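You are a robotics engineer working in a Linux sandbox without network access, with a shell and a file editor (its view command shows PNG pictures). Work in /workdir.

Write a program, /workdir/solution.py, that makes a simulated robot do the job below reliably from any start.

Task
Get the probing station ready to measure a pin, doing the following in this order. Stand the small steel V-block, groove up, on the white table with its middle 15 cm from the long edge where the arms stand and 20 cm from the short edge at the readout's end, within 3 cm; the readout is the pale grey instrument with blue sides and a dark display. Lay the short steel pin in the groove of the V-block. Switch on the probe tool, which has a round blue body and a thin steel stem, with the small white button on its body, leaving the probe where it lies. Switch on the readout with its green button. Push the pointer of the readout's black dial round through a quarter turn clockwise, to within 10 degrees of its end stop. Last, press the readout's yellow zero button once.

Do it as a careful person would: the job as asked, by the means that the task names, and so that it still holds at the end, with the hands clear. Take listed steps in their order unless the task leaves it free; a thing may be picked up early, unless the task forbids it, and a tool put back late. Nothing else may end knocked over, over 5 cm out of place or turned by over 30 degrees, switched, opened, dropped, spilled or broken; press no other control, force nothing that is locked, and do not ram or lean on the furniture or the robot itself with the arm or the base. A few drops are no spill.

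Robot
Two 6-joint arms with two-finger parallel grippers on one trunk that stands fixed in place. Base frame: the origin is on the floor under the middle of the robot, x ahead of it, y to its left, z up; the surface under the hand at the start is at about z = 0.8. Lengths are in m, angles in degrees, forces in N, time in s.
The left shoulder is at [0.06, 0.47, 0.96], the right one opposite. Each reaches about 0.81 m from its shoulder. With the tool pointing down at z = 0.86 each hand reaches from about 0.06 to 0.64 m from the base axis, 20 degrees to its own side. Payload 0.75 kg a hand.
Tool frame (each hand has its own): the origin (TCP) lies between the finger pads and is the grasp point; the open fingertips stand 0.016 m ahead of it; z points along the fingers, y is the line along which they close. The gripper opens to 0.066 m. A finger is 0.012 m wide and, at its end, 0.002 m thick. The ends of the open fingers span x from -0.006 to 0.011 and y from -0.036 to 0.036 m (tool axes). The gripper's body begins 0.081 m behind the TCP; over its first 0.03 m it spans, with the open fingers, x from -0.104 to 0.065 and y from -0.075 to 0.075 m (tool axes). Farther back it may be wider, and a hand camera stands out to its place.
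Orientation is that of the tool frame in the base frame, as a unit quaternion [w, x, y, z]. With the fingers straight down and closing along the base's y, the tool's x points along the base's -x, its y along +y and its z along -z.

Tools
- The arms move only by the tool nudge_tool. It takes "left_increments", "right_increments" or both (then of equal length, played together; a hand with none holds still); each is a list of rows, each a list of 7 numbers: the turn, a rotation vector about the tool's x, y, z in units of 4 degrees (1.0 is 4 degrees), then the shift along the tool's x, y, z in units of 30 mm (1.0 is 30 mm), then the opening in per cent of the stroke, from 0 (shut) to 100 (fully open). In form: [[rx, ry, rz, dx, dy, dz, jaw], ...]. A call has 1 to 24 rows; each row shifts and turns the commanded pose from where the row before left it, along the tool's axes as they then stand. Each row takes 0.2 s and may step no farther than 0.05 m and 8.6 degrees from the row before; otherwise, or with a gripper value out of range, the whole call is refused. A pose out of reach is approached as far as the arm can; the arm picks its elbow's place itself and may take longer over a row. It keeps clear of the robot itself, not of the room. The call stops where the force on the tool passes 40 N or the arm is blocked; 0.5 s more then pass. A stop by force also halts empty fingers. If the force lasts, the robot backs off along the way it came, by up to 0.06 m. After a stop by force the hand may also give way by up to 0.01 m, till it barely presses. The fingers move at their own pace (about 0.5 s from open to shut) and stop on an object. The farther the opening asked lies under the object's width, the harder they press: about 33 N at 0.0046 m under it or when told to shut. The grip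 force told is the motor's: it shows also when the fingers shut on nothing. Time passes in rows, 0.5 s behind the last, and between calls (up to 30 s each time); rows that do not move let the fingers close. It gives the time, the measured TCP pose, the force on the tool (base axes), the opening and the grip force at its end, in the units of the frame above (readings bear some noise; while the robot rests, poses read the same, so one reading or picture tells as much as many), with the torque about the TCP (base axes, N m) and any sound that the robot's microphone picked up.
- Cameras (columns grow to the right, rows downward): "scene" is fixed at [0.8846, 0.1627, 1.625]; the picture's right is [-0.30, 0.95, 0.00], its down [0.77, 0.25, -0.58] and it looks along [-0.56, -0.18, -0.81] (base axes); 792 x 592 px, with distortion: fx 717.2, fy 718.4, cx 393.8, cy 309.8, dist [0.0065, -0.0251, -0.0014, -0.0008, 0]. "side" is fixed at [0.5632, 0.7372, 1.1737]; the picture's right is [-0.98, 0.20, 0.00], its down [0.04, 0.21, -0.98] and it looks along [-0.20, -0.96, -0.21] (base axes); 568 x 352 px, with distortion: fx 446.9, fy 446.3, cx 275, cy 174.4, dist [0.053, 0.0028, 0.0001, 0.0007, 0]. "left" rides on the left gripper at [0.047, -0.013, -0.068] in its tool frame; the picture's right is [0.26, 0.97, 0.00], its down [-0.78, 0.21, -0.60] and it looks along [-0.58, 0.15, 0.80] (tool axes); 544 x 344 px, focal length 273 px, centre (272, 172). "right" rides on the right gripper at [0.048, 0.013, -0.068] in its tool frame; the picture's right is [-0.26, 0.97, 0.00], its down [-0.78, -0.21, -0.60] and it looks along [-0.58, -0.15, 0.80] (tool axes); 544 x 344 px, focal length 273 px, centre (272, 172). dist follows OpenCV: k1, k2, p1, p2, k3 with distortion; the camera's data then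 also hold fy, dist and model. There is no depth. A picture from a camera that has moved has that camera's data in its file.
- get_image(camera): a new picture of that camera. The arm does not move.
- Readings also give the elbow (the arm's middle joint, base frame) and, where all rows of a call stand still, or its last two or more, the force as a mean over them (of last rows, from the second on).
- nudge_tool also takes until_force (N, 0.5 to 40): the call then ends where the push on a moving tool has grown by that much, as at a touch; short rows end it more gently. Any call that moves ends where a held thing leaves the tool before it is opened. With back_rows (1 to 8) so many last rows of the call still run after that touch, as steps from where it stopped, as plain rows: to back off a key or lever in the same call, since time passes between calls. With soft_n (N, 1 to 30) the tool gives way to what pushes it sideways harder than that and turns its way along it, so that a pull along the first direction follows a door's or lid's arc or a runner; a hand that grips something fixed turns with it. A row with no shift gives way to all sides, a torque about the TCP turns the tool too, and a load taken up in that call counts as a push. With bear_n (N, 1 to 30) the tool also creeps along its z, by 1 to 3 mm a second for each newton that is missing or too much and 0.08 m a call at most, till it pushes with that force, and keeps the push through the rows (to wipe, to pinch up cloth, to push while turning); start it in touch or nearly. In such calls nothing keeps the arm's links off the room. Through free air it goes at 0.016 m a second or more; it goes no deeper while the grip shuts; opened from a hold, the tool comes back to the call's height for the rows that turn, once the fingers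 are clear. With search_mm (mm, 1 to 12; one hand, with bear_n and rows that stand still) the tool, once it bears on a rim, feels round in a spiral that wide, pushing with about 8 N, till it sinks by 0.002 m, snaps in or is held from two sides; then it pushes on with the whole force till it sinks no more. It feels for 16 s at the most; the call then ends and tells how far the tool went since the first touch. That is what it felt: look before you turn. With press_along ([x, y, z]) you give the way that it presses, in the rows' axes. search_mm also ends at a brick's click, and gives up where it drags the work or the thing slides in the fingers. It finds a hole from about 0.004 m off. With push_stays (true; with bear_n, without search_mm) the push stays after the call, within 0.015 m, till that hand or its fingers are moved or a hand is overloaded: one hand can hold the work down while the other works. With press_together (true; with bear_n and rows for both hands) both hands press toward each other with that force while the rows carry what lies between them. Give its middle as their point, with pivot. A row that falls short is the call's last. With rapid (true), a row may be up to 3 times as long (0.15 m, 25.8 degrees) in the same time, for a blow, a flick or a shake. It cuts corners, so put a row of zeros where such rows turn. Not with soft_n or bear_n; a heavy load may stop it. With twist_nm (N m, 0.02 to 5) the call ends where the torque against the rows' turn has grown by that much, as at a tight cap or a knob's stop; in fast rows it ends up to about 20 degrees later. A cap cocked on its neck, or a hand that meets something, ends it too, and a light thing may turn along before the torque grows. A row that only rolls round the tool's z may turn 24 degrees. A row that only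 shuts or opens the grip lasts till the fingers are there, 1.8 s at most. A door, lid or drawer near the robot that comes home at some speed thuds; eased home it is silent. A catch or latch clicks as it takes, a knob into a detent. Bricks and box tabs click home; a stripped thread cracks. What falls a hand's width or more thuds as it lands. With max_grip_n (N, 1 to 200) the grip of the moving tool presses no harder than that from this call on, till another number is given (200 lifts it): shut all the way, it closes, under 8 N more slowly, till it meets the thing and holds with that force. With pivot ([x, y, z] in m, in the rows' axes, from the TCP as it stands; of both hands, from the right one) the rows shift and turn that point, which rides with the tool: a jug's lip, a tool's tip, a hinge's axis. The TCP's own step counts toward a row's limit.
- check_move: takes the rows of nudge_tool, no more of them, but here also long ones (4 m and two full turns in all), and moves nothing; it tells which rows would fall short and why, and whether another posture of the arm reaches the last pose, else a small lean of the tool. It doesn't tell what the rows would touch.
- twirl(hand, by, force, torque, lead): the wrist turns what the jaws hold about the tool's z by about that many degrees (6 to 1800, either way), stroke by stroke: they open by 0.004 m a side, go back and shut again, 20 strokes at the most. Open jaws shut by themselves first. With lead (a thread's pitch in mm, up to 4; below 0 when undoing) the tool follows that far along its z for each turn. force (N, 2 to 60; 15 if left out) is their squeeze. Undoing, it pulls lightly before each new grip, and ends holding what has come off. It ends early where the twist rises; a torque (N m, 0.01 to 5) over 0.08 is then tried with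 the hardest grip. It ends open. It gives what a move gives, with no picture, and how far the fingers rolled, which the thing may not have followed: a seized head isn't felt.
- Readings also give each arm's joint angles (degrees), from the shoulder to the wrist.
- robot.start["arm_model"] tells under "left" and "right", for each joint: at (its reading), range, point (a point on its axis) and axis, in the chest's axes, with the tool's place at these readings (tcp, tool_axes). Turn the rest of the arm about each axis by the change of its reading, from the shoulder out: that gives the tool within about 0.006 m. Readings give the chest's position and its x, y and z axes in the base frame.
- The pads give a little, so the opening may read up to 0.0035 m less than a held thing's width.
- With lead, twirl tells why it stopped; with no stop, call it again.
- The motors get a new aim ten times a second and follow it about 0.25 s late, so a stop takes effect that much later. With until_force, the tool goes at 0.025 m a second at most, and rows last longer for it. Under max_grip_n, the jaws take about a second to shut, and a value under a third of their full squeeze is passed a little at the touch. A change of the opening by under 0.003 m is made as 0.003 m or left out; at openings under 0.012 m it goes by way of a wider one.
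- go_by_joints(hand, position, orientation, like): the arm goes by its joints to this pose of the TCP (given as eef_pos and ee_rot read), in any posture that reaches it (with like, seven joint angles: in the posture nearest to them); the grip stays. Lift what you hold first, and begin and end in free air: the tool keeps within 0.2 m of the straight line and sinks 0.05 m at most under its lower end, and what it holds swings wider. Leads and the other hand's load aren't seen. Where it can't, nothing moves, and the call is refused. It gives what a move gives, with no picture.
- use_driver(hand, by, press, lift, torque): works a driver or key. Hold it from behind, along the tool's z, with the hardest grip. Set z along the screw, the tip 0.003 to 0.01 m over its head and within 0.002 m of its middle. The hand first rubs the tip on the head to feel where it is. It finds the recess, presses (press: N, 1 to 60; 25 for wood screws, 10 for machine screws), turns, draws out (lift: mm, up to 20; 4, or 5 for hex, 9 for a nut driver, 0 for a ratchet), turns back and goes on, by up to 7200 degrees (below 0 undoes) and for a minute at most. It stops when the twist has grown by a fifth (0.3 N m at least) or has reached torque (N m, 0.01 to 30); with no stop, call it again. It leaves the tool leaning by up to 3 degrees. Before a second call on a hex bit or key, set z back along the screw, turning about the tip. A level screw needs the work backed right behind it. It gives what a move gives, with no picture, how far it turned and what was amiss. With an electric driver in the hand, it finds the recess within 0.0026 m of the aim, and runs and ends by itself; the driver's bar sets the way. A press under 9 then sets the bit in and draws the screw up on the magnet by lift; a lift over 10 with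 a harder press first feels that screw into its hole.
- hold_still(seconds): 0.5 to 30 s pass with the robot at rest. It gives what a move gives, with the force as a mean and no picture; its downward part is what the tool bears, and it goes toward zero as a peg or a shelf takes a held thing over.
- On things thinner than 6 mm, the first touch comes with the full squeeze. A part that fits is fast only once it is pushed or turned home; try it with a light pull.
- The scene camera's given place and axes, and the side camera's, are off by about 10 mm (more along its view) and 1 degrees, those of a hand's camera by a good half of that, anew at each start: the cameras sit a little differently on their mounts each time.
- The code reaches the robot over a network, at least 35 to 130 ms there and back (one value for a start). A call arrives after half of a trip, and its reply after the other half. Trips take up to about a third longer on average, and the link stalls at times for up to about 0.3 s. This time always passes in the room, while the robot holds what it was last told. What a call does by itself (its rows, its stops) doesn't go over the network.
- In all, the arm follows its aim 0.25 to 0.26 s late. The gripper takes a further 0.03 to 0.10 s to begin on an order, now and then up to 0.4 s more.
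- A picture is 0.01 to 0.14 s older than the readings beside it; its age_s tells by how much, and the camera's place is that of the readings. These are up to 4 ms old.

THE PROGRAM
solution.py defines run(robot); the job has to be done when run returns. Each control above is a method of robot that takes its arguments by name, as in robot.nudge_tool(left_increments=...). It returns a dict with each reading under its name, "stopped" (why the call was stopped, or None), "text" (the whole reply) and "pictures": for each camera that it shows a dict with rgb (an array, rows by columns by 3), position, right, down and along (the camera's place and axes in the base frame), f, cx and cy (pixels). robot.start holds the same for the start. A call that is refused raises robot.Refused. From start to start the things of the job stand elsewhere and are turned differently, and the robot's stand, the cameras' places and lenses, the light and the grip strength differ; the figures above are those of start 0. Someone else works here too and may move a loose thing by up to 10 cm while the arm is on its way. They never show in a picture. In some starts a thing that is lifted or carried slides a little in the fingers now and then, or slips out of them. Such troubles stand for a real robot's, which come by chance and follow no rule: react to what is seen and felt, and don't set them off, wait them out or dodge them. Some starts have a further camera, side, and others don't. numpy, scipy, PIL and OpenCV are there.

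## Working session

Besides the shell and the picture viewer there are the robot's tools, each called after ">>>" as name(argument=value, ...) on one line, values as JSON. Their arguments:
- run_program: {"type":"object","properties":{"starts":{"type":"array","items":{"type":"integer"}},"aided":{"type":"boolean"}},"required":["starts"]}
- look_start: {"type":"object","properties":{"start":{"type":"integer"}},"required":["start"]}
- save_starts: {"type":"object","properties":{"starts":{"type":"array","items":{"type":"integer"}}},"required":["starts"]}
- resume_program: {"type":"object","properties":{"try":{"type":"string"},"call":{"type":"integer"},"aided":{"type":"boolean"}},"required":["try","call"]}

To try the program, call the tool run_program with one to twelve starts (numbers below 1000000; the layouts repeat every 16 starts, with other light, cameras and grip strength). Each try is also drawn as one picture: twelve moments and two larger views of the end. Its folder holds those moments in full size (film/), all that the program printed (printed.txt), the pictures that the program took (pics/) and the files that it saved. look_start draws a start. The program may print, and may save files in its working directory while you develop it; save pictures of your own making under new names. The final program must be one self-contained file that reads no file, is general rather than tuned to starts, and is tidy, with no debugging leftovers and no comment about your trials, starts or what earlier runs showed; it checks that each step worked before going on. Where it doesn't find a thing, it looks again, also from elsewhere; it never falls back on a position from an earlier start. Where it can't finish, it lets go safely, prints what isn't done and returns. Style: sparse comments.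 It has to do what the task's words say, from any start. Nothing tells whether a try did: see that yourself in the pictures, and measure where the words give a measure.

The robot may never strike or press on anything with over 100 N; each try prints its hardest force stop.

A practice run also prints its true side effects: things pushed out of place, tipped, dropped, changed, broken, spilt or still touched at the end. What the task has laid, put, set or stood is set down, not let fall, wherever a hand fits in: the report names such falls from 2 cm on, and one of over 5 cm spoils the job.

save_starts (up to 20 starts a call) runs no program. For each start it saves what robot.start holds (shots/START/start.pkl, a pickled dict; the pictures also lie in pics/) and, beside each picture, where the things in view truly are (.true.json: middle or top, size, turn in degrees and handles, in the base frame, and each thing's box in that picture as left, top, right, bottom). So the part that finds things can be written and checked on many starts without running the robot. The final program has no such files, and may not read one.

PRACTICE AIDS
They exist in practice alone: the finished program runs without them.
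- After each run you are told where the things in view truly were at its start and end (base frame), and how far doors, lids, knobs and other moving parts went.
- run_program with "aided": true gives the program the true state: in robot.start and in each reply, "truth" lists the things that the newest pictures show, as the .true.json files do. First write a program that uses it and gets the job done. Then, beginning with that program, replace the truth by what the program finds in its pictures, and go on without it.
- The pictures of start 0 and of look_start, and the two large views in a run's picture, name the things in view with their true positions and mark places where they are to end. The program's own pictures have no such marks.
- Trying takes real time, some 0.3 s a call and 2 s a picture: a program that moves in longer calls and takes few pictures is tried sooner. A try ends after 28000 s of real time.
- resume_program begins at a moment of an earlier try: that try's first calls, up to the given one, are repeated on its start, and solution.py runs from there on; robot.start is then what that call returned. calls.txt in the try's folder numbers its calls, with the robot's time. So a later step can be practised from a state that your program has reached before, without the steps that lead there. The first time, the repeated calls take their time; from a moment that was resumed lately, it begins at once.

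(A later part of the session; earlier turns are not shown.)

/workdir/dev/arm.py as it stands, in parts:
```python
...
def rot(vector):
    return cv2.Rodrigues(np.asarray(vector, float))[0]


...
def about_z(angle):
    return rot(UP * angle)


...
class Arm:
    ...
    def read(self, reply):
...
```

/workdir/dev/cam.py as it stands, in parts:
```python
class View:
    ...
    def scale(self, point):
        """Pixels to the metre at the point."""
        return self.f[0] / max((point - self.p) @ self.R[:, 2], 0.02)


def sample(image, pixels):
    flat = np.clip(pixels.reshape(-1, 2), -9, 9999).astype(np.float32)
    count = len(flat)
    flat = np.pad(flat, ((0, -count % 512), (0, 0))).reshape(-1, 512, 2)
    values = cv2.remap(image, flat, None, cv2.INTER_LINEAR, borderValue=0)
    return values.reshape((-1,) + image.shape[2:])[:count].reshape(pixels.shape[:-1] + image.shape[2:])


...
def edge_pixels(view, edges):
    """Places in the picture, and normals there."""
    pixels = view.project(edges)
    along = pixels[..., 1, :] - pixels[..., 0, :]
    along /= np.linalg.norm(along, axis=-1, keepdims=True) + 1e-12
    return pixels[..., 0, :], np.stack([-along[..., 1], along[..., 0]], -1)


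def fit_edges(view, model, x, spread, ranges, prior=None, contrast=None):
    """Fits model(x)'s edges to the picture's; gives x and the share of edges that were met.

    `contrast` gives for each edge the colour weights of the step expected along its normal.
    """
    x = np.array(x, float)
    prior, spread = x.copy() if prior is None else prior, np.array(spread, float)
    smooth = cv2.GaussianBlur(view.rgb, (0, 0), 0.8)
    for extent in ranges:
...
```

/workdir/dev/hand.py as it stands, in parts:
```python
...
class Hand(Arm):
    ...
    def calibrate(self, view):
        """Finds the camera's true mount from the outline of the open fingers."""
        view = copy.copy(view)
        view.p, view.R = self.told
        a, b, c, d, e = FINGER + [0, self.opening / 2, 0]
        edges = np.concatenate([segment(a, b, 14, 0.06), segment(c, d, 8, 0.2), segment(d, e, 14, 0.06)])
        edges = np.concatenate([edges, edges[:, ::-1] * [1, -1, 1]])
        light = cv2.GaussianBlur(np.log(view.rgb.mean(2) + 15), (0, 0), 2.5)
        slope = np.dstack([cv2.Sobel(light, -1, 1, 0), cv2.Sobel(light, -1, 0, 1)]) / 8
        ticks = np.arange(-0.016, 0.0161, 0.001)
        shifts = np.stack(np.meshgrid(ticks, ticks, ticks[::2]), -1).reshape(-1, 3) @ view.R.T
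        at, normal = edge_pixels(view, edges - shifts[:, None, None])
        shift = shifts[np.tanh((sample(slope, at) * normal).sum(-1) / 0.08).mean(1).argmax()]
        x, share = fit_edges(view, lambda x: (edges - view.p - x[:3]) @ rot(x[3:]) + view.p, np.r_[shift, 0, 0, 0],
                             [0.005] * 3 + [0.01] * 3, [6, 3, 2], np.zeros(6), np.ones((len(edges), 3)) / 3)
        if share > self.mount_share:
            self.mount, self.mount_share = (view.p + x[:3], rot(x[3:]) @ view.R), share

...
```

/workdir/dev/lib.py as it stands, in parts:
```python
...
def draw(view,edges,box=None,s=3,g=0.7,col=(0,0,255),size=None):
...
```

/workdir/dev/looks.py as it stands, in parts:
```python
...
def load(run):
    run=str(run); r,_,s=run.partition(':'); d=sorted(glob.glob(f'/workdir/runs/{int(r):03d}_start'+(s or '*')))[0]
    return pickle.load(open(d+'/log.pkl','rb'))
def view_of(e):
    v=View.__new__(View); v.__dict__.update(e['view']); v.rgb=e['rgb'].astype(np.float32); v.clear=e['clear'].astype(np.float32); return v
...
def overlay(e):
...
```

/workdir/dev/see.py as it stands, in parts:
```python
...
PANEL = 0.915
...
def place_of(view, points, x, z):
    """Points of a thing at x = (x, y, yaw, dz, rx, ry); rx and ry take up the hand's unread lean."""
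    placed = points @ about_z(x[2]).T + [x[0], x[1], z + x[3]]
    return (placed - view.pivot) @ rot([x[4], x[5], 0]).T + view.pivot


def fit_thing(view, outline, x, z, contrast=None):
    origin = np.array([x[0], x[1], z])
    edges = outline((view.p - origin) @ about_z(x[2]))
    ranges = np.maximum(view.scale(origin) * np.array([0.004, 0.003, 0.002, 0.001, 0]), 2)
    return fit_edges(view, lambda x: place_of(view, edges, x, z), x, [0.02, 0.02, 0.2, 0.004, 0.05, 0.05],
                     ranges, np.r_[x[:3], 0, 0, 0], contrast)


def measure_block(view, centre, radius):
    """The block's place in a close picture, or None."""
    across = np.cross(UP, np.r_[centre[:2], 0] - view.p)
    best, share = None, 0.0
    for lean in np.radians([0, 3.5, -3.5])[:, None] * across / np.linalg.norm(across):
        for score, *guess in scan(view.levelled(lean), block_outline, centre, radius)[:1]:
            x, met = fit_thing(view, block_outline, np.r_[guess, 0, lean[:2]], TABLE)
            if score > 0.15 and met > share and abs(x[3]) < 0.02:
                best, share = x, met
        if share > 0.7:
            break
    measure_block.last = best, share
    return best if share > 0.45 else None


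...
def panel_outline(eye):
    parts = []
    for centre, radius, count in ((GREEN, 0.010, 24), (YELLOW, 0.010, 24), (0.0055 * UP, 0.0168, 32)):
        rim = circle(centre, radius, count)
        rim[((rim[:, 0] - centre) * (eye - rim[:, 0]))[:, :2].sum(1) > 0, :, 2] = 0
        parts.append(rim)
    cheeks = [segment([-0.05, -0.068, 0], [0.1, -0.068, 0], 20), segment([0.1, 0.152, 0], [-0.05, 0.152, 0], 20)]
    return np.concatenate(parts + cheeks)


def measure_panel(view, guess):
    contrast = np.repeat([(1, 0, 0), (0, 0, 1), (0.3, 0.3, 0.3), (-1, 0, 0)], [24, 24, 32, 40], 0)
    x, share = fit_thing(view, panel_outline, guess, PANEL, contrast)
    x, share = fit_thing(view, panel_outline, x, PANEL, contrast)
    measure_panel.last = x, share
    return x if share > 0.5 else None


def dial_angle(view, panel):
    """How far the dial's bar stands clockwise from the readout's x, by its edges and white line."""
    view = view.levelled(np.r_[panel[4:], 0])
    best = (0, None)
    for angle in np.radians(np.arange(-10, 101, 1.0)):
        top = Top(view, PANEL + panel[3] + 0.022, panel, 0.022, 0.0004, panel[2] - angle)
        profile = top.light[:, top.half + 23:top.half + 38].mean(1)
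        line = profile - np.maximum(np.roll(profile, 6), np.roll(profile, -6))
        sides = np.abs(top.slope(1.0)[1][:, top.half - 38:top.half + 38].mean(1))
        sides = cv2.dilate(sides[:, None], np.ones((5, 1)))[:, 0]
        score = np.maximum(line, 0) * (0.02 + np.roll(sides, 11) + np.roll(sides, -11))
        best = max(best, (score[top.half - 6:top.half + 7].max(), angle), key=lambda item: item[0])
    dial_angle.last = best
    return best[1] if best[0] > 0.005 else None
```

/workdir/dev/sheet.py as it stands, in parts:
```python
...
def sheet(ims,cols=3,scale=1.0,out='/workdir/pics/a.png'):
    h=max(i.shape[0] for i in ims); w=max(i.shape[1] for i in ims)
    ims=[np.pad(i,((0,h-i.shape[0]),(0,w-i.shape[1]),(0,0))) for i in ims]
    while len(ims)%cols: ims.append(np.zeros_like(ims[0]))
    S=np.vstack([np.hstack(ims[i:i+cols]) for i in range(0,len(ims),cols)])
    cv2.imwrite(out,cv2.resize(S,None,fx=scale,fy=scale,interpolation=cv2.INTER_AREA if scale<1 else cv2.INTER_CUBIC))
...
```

```bash
cd /workdir; export OMP_NUM_THREADS=1; python3 - <<'EOF'
import re
s=open('dev/cam.py').read()
s=s.replace('''def fit_edges(view''','''def best_shift(view, edges, shifts, contrast):
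    """The shift that lays the edges best on steps in the picture; `contrast` as for fit_edges."""
    colours = cv2.GaussianBlur(np.log(view.rgb + 15), (0, 0), 2.5)
    at, normal = edge_pixels(view, edges + shifts[:, None, None])
    step = sum((sample(cv2.Sobel(colours, -1, 1 - k, k) * view.clear[..., None], at) * contrast).sum(-1) * normal[..., k]
               for k in (0, 1))
    return shifts[np.tanh(step / 0.6).mean(1).argmax()]


def fit_edges(view''')
open('dev/cam.py','w').write(s)
s=open('dev/hand.py').read()
old=s[s.index('        light = cv2.GaussianBlur(np.log(view.rgb.mean(2) + 15)'):s.index('        if share > self.mount_share')]
new='''        ticks, contrast = np.arange(-0.016, 0.0161, 0.001), np.ones((len(edges), 3)) / 3
        shifts = np.array(list(product(ticks, ticks, ticks[::2]))) @ view.R.T
        x, share = fit_edges(view, lambda x: (edges - view.p - x[:3]) @ rot(x[3:]) + view.p,
                             np.r_[-best_shift(view, edges, shifts, contrast), 0, 0, 0],
                             [0.005] * 3 + [0.01] * 3, [6, 3, 2], np.zeros(6), contrast)
'''
s=s.replace(old,new)
open('dev/hand.py','w').write(s)
s=open('dev/see.py').read()
old=s[s.index('def measure_panel'):s.index('def dial_angle')]
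new='''def measure_panel(view, guess):
    contrast = np.repeat([(1, 0, 0), (0, 0, 1), (0.3, 0.3, 0.3), (-1, 0, 0)], [24, 24, 32, 40], 0)
    edges = panel_outline((view.p - [guess[0], guess[1], PANEL]) @ about_z(guess[2]))
    ticks = np.arange(-0.02, 0.0201, 0.001)
    shift = best_shift(view, place_of(view, edges[:80], guess, PANEL), np.array(list(product(ticks, ticks, [0]))),
                       contrast[:80])
    x = guess + np.r_[shift, 0, 0, 0]
    for _ in range(2):
        x, share = fit_thing(view, panel_outline, x, PANEL, contrast)
    measure_panel.last = x, share
    return x if share > 0.45 else None


'''
s=s.replace(old,new)
open('dev/see.py','w').write(s)
EOF
cat dev/t_cal.py; python3 dev/t_cal.py | tail -4 | cut -c1-200
cat > /tmp/p2.py <<'EOF'
__name__='x'
exec(open('/workdir/dev/looks.py').read())
data=pickle.load(open('/tmp/panel.pkl','rb'))
out=[];res=[]
for run,i,e in data:
    v=view_of(e)
    old=[c for c in e['calls'] if c[0]=='measure_panel']
    if not old: continue
    g=old[0][1][0]
    measure_panel(v,g); x,s=measure_panel.last
    at,normal,found,trust,J,move=fit_edges.last
    r=(found-J@move)/v.scale(np.r_[x[:2],PANEL])*1000; r[trust<0.5]=np.nan
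    if s>0.6: res.append(r)
    out.append((s,run,i,x))
print(np.sort([o[0] for o in out]).round(2))
print([(o[1],o[2],round(o[0],2)) for o in out if o[0]<0.55])
res=np.array(res)
for a,b in ((0,24),(24,48),(48,80),(80,100),(100,120)):
    print(np.nanmedian(res[:,a:b],0).round(1)); print('   met',(np.abs(res[:,a:b])<0.5).mean(0).round(1))
EOF
python3 /tmp/p2.py 2>/dev/null
```

```text
exec(open('/workdir/dev/lib.py').read())
class Rb: pass
for s in eval(sys.argv[1]):
    r=Rb(); r.start=start(s); out=[]
    for side in ('left','right'):
        h=Hand(r,side); h.mount_share=0
        h.calibrate(View(r.start['pictures'][side]))
        out.append(f'{side} {h.mount_share:.2f} {((h.mount[0]-h.told[0])*1000).round(1)} {np.degrees(rotvec(h.mount[1]@h.told[1].T)).round(1)}')
    print(s,*out)
[0.21 0.25 0.48 0.49 0.49 0.52 0.54 0.56 0.57 0.57 0.57 0.58 0.6  0.61 0.61 0.61 0.61 0.62 0.62 0.63 0.64 0.64 0.65 0.65 0.65 0.65 0.65 0.66 0.66 0.66 0.66 0.66 0.67 0.67 0.67 0.68 0.68 0.68 0.68
 0.68 0.69 0.69 0.7  0.7  0.7  0.7  0.7  0.7  0.7  0.7  0.7  0.7  0.7  0.7  0.71 0.71 0.71 0.72 0.72 0.72 0.72 0.73 0.73 0.73 0.73 0.73 0.73 0.74 0.74 0.74 0.75 0.75 0.75 0.75 0.76 0.76 0.76 0.77
 0.77 0.77 0.77 0.77 0.78 0.78 0.78 0.78 0.79 0.79 0.79 0.79 0.79 0.79 0.79 0.8  0.8  0.8  0.8  0.8  0.8  0.81 0.81 0.81 0.81 0.82 0.82 0.83 0.83 0.85 0.85 0.87 0.87 0.88 0.89]
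[('014:7', 1, np.float64(0.48)), ('014:7', 2, np.float64(0.49)), ('014:7', 3, np.float64(0.49)), ('015:7', 2, np.float64(0.52)), ('016:3', 13, np.float64(0.25)), ('016:3', 14, np.float64(0.21)), ('016:7', 11, np.float64(0.54))]
[-0.1 -0.   0.   0.1  0.1  0.1  0.2  0.  -0.1 -0.2 -0.3 -0.3 -0.4 -0.5 -0.6 -0.7 -0.7 -0.7 -0.8 -0.9 -0.6 -0.4 -0.3 -0.2]
   met [0.5 0.5 0.5 0.5 0.5 0.4 0.4 0.3 0.4 0.4 0.2 0.3 0.3 0.2 0.2 0.1 0.1 0.1 0.1 0.1 0.2 0.3 0.4 0.4]
[-0.4 -0.3 -0.3 -0.2 -0.2 -0.1 -0.1 -0.1 -0.1 -0.1 -0.1 -0.1 -0.  -0.1 -0.2 -0.2 -0.2 -0.4 -0.6 -0.6 -0.7 -0.6 -0.6 -0.5]
   met [0.5 0.5 0.5 0.6 0.5 0.5 0.4 0.4 0.4 0.4 0.4 0.5 0.6 0.7 0.7 0.7 0.6 0.5 0.4 0.3 0.3 0.3 0.3 0.4]
[ 0.   0.1 -0.1 -0.1 -0.2 -0.2 -0.1 -0.1 -0.1 -0.  -0.1 -0.1 -0.2 -0.2 -0.2 -0.2 -0.1 -0.1  0.   0.   0.1  0.2  0.1  0.2  0.1  0.1  0.1  0.1  0.2  0.3  0.6  0.2]
   met [0.2 0.8 0.8 0.9 0.8 0.7 0.6 0.6 0.6 0.6 0.6 0.6 0.6 0.6 0.6 0.7 0.8 1.  1.  0.9 0.7 0.7 0.6 0.5 0.4 0.4 0.4 0.3 0.1 0.1 0.  0.1]
[-0.1 -0.1 -0.1 -0.  -0.  -0.  -0.  -0.  -0.  -0.  -0.   0.   0.   0.   0.   0.   0.   0.   0.1  0. ]
   met [0.9 0.9 0.9 0.9 0.9 0.9 0.9 0.9 0.9 0.9 0.9 0.8 0.7 0.6 0.6 0.4 0.3 0.2 0.1 0.1]
[ 0.1  0.1  0.   0.   0.1  0.   0.   0.  -0.  -0.  -0.  -0.  -0.  -0.1 -0.1 -0.1 -0.1 -0.1 -0.1 -0.1]
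   met [0.2 0.3 0.3 0.3 0.4 0.5 0.5 0.5 0.5 0.4 0.4 0.4 0.3 0.2 0.2 0.2 0.2 0.2 0.2 0.2]Traceback (most recent call last):
  File "/workdir/dev/t_cal.py", line 3, in <module>
    for s in eval(sys.argv[1]):
                  ~~~~~~~~^^^
IndexError: list index out of range
```

```bash
cd /workdir; export OMP_NUM_THREADS=1; sed -i 's/((GREEN, 0.010, 24), (YELLOW, 0.010, 24)/((GREEN, 0.0096, 24), (YELLOW, 0.0097, 24)/' dev/see.py; python3 dev/t_cal.py 'range(0,56,2)' | awk '{print $3}' | tr '\n' ' '; cat > /tmp/p3.py <<'EOF'
__name__='x'
exec(open('/workdir/dev/looks.py').read())
data=pickle.load(open('/tmp/panel.pkl','rb'))
out=[]
for run,i,e in data:
    v=view_of(e)
    old=[c for c in e['calls'] if c[0]=='measure_panel']
    if not old: continue
    measure_panel(v,old[0][1][0]); x,s=measure_panel.last
    E=place_of(v,panel_outline((v.p-[x[0],x[1],PANEL])@about_z(x[2])),x,PANEL)
    out.append((s,lab(draw(v,E,(40,0,504,200),1.25,g=0.8),f'{run}:{i} {s:.2f}')))
out.sort(key=lambda o:o[0])
print(np.array([o[0] for o in out]).round(2)[::5])
sheet([o[1] for o in out[2:14]],3,1.0)
EOF
python3 /tmp/p3.py
```

```text
0.94 0.96 0.86 0.96 0.99 1.00 1.00 1.00 0.92 0.96 0.94 0.96 0.91 1.00 0.96 0.96 1.00 0.95 0.99 0.94 0.95 0.98 1.00 1.00 0.92 1.00 0.86 1.00 [0.17 0.47 0.53 0.62 0.67 0.72 0.73 0.74 0.75 0.75 0.76 0.78 0.79 0.8  0.82 0.82 0.83 0.84 0.85 0.86 0.88 0.93 0.95]
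```

View /workdir/pics/a.png

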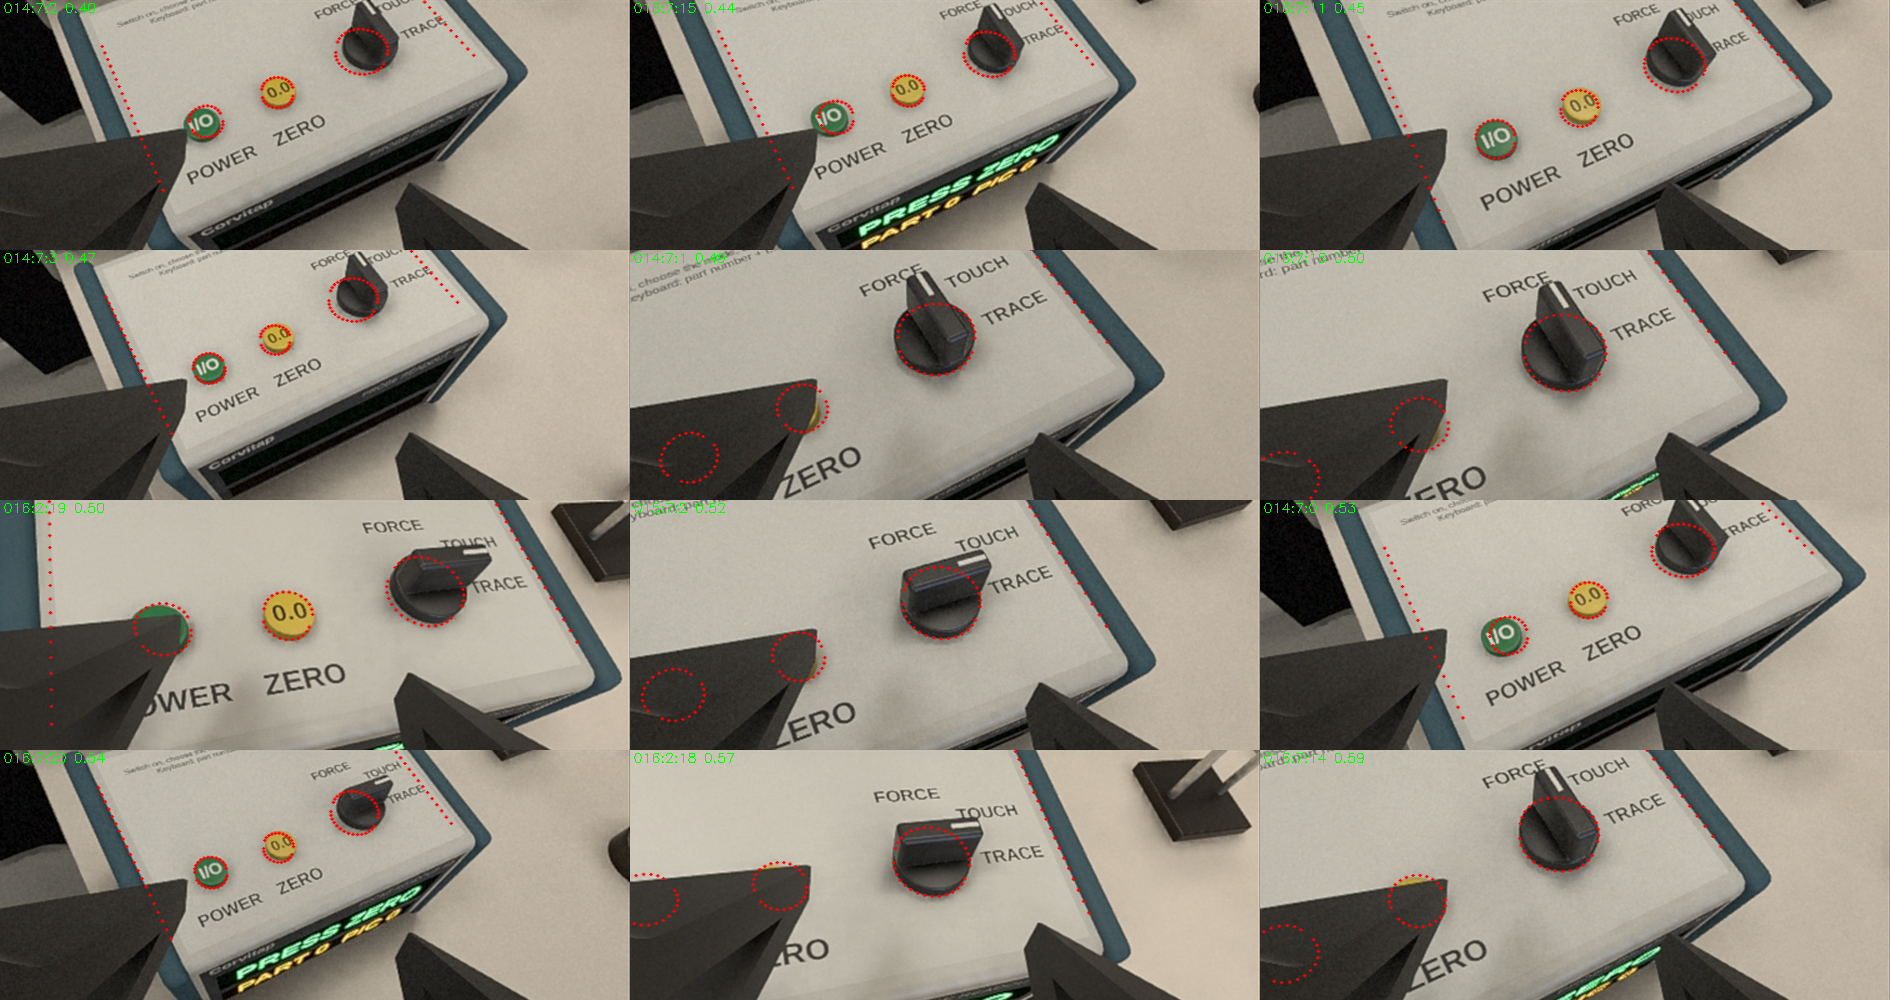

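```bash
cd /workdir; export OMP_NUM_THREADS=1; python3 - <<'EOF'
s=open('dev/see.py').read()
s=s.replace("ranges, np.r_[x[:3], 0, 0, 0], contrast)","ranges, np.r_[x[:4], 0, 0], contrast)")
old=s[s.index('def measure_panel'):s.index('def dial_angle')]
new='''def measure_panel(view, guess):
    contrast = np.repeat([(1, 0, 0), (0, 0, 1), (0.3, 0.3, 0.3), (-1, 0, 0)], [24, 24, 32, 40], 0)
    x = guess.copy()
    edges = panel_outline((view.p - [x[0], x[1], PANEL]) @ about_z(x[2]))
    ticks = np.arange(-0.024, 0.0241, 0.0015)
    shifts = np.array(list(product(ticks, ticks, ticks[4:-4:2] - x[3])))
    x[[0, 1, 3]] += best_shift(view, place_of(view, edges, x, PANEL), shifts, contrast)
    for _ in range(3):
        x, share = fit_thing(view, panel_outline, x, PANEL, contrast)
    measure_panel.last = x, share
    return x if share > 0.55 else None


'''
s=s.replace(old,new)
open('dev/see.py','w').write(s)
EOF
cat >> /tmp/p3.py <<'EOF'
for run,i,e in data:
    if run in('016:7','016:8','016:2'):
        old=[c for c in e['calls'] if c[0]=='measure_panel']
        if old:
            measure_panel(view_of(e),old[0][1][0]); x,s=measure_panel.last
            print(run,i,round(s,2),(x*[1e3,1e3,57,1e3,57,57]).round(1),np.degrees(e['q']).round())
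EOF
time python3 /tmp/p3.py
```

```text
[0.24 0.58 0.65 0.7  0.72 0.73 0.74 0.75 0.76 0.77 0.78 0.79 0.8  0.81 0.82 0.83 0.83 0.84 0.85 0.86 0.88 0.91 0.94]
016:2 14 0.58 [653.3  68.   -2.4  -5.2   1.2  -2.5] [  34.   19.   97.  -57.   12. -124.]
016:2 15 0.72 [646.   64.5  -3.1   0.1   3.4  -2. ] [  29.   23.   98.  -82.    6. -102.]
016:2 17 0.9 [650.7  65.4  -2.    1.5   4.1  -3. ] [  40.   32.   81.  -57.   19. -123.]
016:2 18 0.58 [654.1  65.3  -5.1   0.8   2.9   0.4] [  40.   33.   80.  -57.   18. -123.]
016:2 19 0.52 [649.4  65.3  -4.5  -2.    2.3  -1. ] [  34.   29.   90.  -68.   11. -114.]
016:7 11 0.75 [686.5 210.3  41.9   5.1   1.   -1.9] [ 37.  16. 102. -72.  40. -91.]
016:7 12 0.84 [684.4 208.3  41.2   3.5  -0.9  -1.2] [ 35.  17. 108. -82.  37. -80.]
016:7 14 0.63 [689.  214.3  39.8   9.6   0.8  -0.1] [ 37.  33.  80. -66.  42. -99.]
016:7 15 0.81 [689.8 213.7  42.   11.2  -1.4  -0.4] [ 41.  15.  99. -68.  45. -94.]
016:7 16 0.62 [688.5 214.4  40.3   8.5   1.   -0.5] [ 36.  35.  78. -67.  42. -99.]
016:7 17 0.71 [688.5 213.5  42.6   7.2   2.1  -1.9] [ 36.  33.  80. -67.  42. -99.]
016:7 18 0.75 [685.7 210.6  41.7   5.1   1.1  -1.8] [ 36.  24.  96. -76.  39. -88.]
016:7 19 0.85 [689.7 213.5  42.   10.2  -1.   -0.7] [ 40.  15.  98. -68.  45. -95.]
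016:7 20 0.88 [690.5 214.5  42.   11.1  -1.2  -0.8] [ 42.  13.  99. -66.  47. -97.]
016:7 21 0.69 [686.1 210.9  41.8   5.    1.1  -1.8] [ 36.  26.  95. -75.  39. -88.]
016:8 11 0.8 [640.8  62.   -3.6   2.3   2.9  -2.1] [  34.   17.   98.  -51.   11. -132.]
016:8 12 0.75 [637.1  61.   -3.9  -0.5   2.7  -1.3] [  28.   21.  101.  -80.    4. -105.]
016:8 13 0.82 [641.2  60.6  -3.7   2.2   2.8  -2. ] [  36.   13.  102.  -53.   13. -129.]
016:8 14 0.75 [637.1  60.8  -4.   -0.1   2.9  -1.2] [  29.   21.  101.  -82.    4. -104.]
016:8 15 0.83 [641.9  61.   -3.5   2.5   2.7  -2. ] [  36.    9.  103.  -47.   15. -135.]
016:8 16 0.74 [638.2  61.4  -4.    1.6   2.4   1. ] [  28.   22.   99.  -74.    4. -112.]
016:8 17 0.84 [642.5  61.6  -3.4   2.7   2.8  -2.1] [  36.    7.  103.  -42.   16. -141.]
016:8 18 0.76 [637.4  61.   -4.    0.5   2.7  -1.5] [  29.   21.  101.  -75.    5. -110.]
real	0m52.848s
user	0m48.438s
sys	0m6.232s
```

View /workdir/pics/a.png

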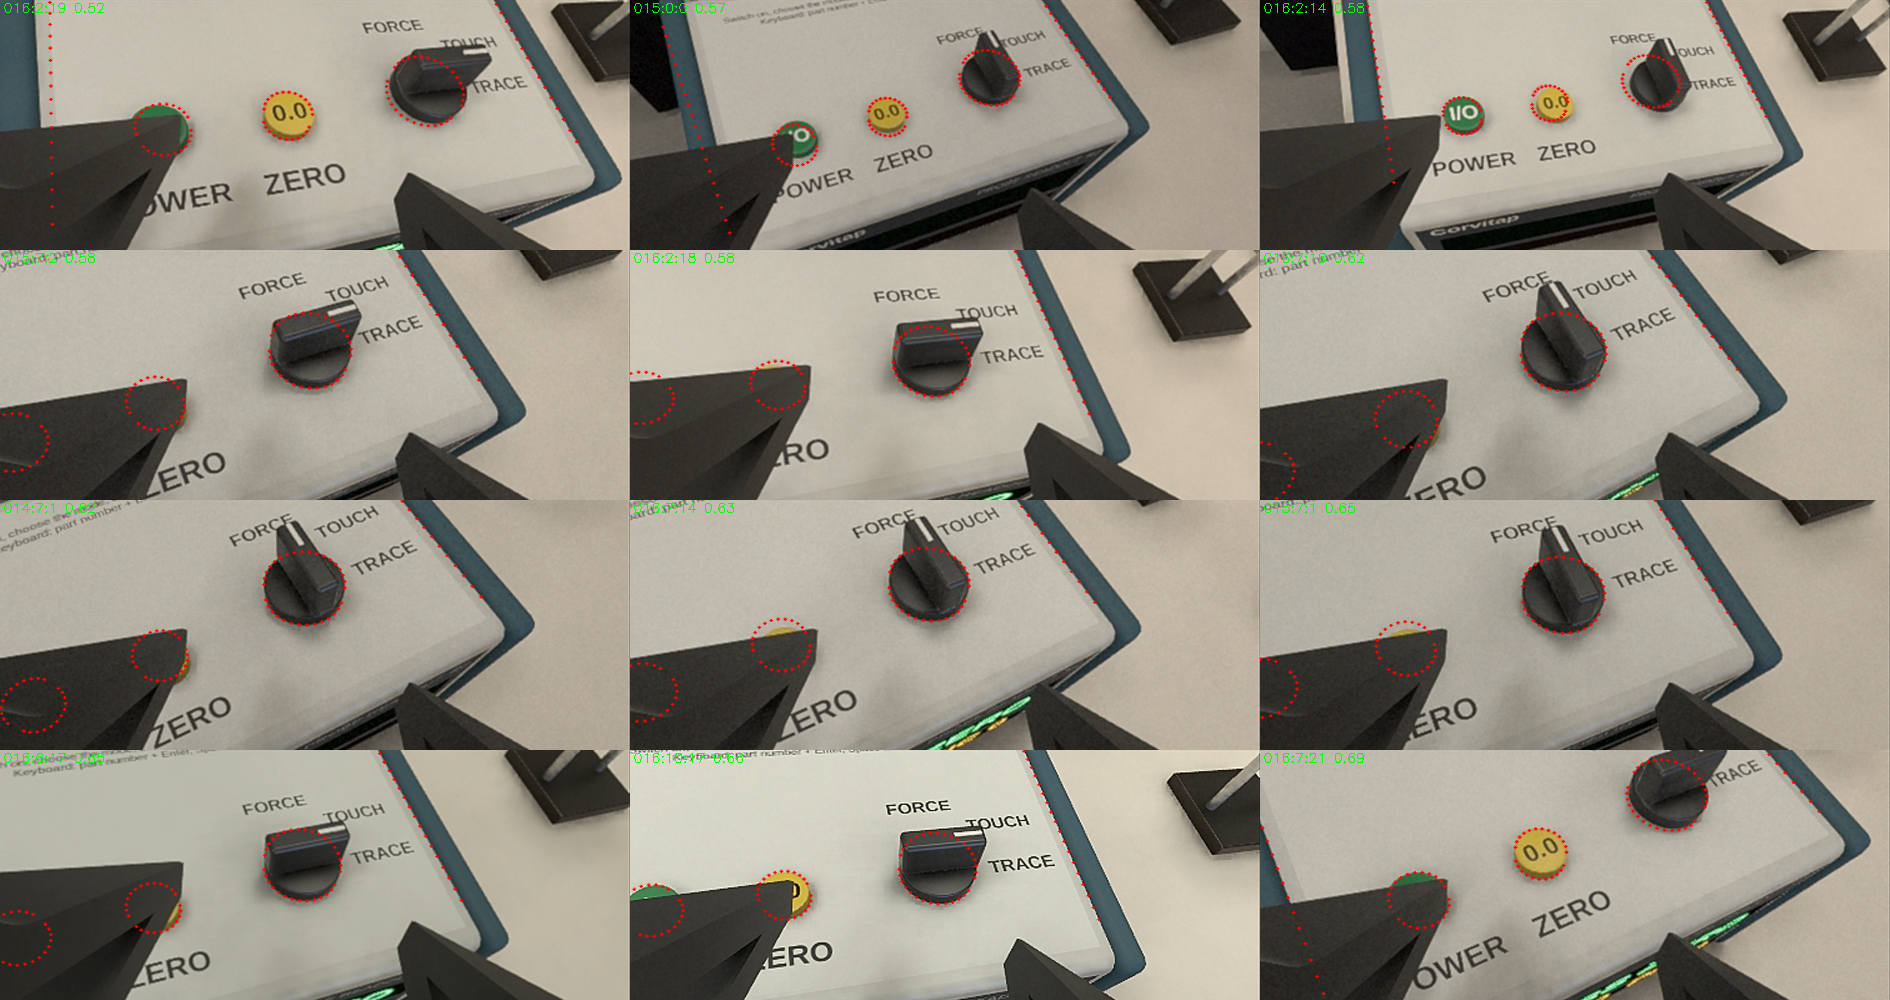

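```bash
cd /workdir; export OMP_NUM_THREADS=1; cat > /tmp/p4.py <<'EOF'
__name__='x'
exec(open('/workdir/dev/looks.py').read())
data=[d for d in pickle.load(open('/tmp/panel.pkl','rb')) if d[0].startswith(('016','015')) and d[:2] not in (('016:3',13),('016:3',14),('016:3',15))]
contrast = np.repeat([(1, 0, 0), (0, 0, 1), (0.3, 0.3, 0.3), (-1, 0, 0)], [24, 24, 32, 40], 0)
def variant(view,x,wide,median):
    if median:
        view=copy.copy(view); view.rgb=cv2.medianBlur(view.rgb.astype(np.uint8),median).astype(np.float32)
    edges = panel_outline((view.p - [x[0], x[1], PANEL]) @ about_z(x[2]))
    sc=view.scale(np.r_[x[:2],PANEL])
    for k in range(3):
        x,share=fit_edges(view, lambda x: place_of(view, edges, x, PANEL), x, [0.02, 0.02, 0.2, 0.004, 0.05, 0.05], np.maximum(sc*np.array(wide[k])/1000,2), np.r_[x[:4], 0, 0], contrast)
    return x,share
V={'base':([[4,3,2,1,0]]*3,0),'wide':([[12,10,8,6],[6,4,3],[2,1,0]],0),'wide med':([[12,10,8,6],[6,4,3],[2,1,0]],7),'wide2 med':([[10,7,4,2,0]]*3,7)}
rng=np.random.default_rng(0); R={k:[] for k in V}
for run,i,e in data:
    v=view_of(e)
    old=[c for c in e['calls'] if c[0]=='measure_panel']
    if not old: continue
    for rep in range(2):
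        x=old[0][1][0].copy(); x[2]+=rng.normal()*0.04; x[4:]=rng.normal(size=2)*0.02
        edges = panel_outline((v.p - [x[0], x[1], PANEL]) @ about_z(x[2]))
        ticks = np.arange(-0.024, 0.0241, 0.002)
        shifts = np.array(list(product(ticks, ticks, ticks[4:-4:2] - x[3])))
        x[[0, 1, 3]] += best_shift(v, place_of(v, edges, x, PANEL), shifts, contrast)
        for k in V: R[k].append(variant(v,x,*V[k])[1])
for k in V:
    r=np.array(R[k]); print(k,np.percentile(r,[0,3,10,25,50,90]).round(2),(r<0.55).sum(),len(r))
EOF
time python3 /tmp/p4.py
```

```text
base [0.38 0.46 0.57 0.65 0.76 0.88] 7 120
wide [0.48 0.58 0.65 0.73 0.77 0.87] 2 120
wide med [0.45 0.58 0.64 0.73 0.77 0.87] 2 120
wide2 med [0.43 0.55 0.62 0.73 0.77 0.87] 3 120
real	0m28.524s
user	0m27.931s
sys	0m1.073s
```

```bash
cd /workdir; export OMP_NUM_THREADS=1; python3 - <<'EOF'
s=open('dev/see.py').read()
old=s[s.index('def fit_thing'):s.index('def measure_block')]
new='''def fit_thing(view, outline, x, z, ranges=(0.004, 0.003, 0.002, 0.001, 0), contrast=None):
    origin = np.array([x[0], x[1], z])
    edges = outline((view.p - origin) @ about_z(x[2]))
    return fit_edges(view, lambda x: place_of(view, edges, x, z), x, [0.02, 0.02, 0.2, 0.004, 0.05, 0.05],
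                     np.maximum(view.scale(origin) * np.array(ranges), 2), np.r_[x[:4], 0, 0], contrast)


'''
s=s.replace(old,new)
s=s.replace('''    for _ in range(3):
        x, share = fit_thing(view, panel_outline, x, PANEL, contrast)
''','''    for ranges in ((0.012, 0.010, 0.008, 0.006), (0.006, 0.004, 0.003), (0.002, 0.001, 0)):
        x, share = fit_thing(view, panel_outline, x, PANEL, ranges, contrast)
''').replace("np.arange(-0.024, 0.0241, 0.0015)","np.arange(-0.024, 0.0241, 0.002)").replace("share > 0.55 else","share > 0.5 else")
open('dev/see.py','w').write(s)
EOF
cat > /tmp/p5.py <<'EOF'
__name__='x'
exec(open('/workdir/dev/looks.py').read())
ims=[]
for s in (2,4,6,7,9,10):
    L=load(f'16:{s}')
    idx=[i for i,e in enumerate(L) if not e.get('calls') and i>8]
    pr=[i for i,e in enumerate(L) if any(c[0]=='find_probe' for c in e.get('calls',[])) and i>5]
    print(s,idx,pr)
    for i in pr[-2:]+idx[-2:]: ims.append(lab(overlay(L[i]),f'{s}:{i}'))
sheet(ims,4,0.8)
EOF
python3 /tmp/p5.py
```

```text
2 [16, 20] [11, 12, 13]
4 [13, 17] [8, 9, 10]
6 [13, 19] [8, 9, 10]
7 [13, 22] [8, 9, 10]
9 [20, 26] [15, 16, 17]
10 [13, 19] [8, 9, 10]
```

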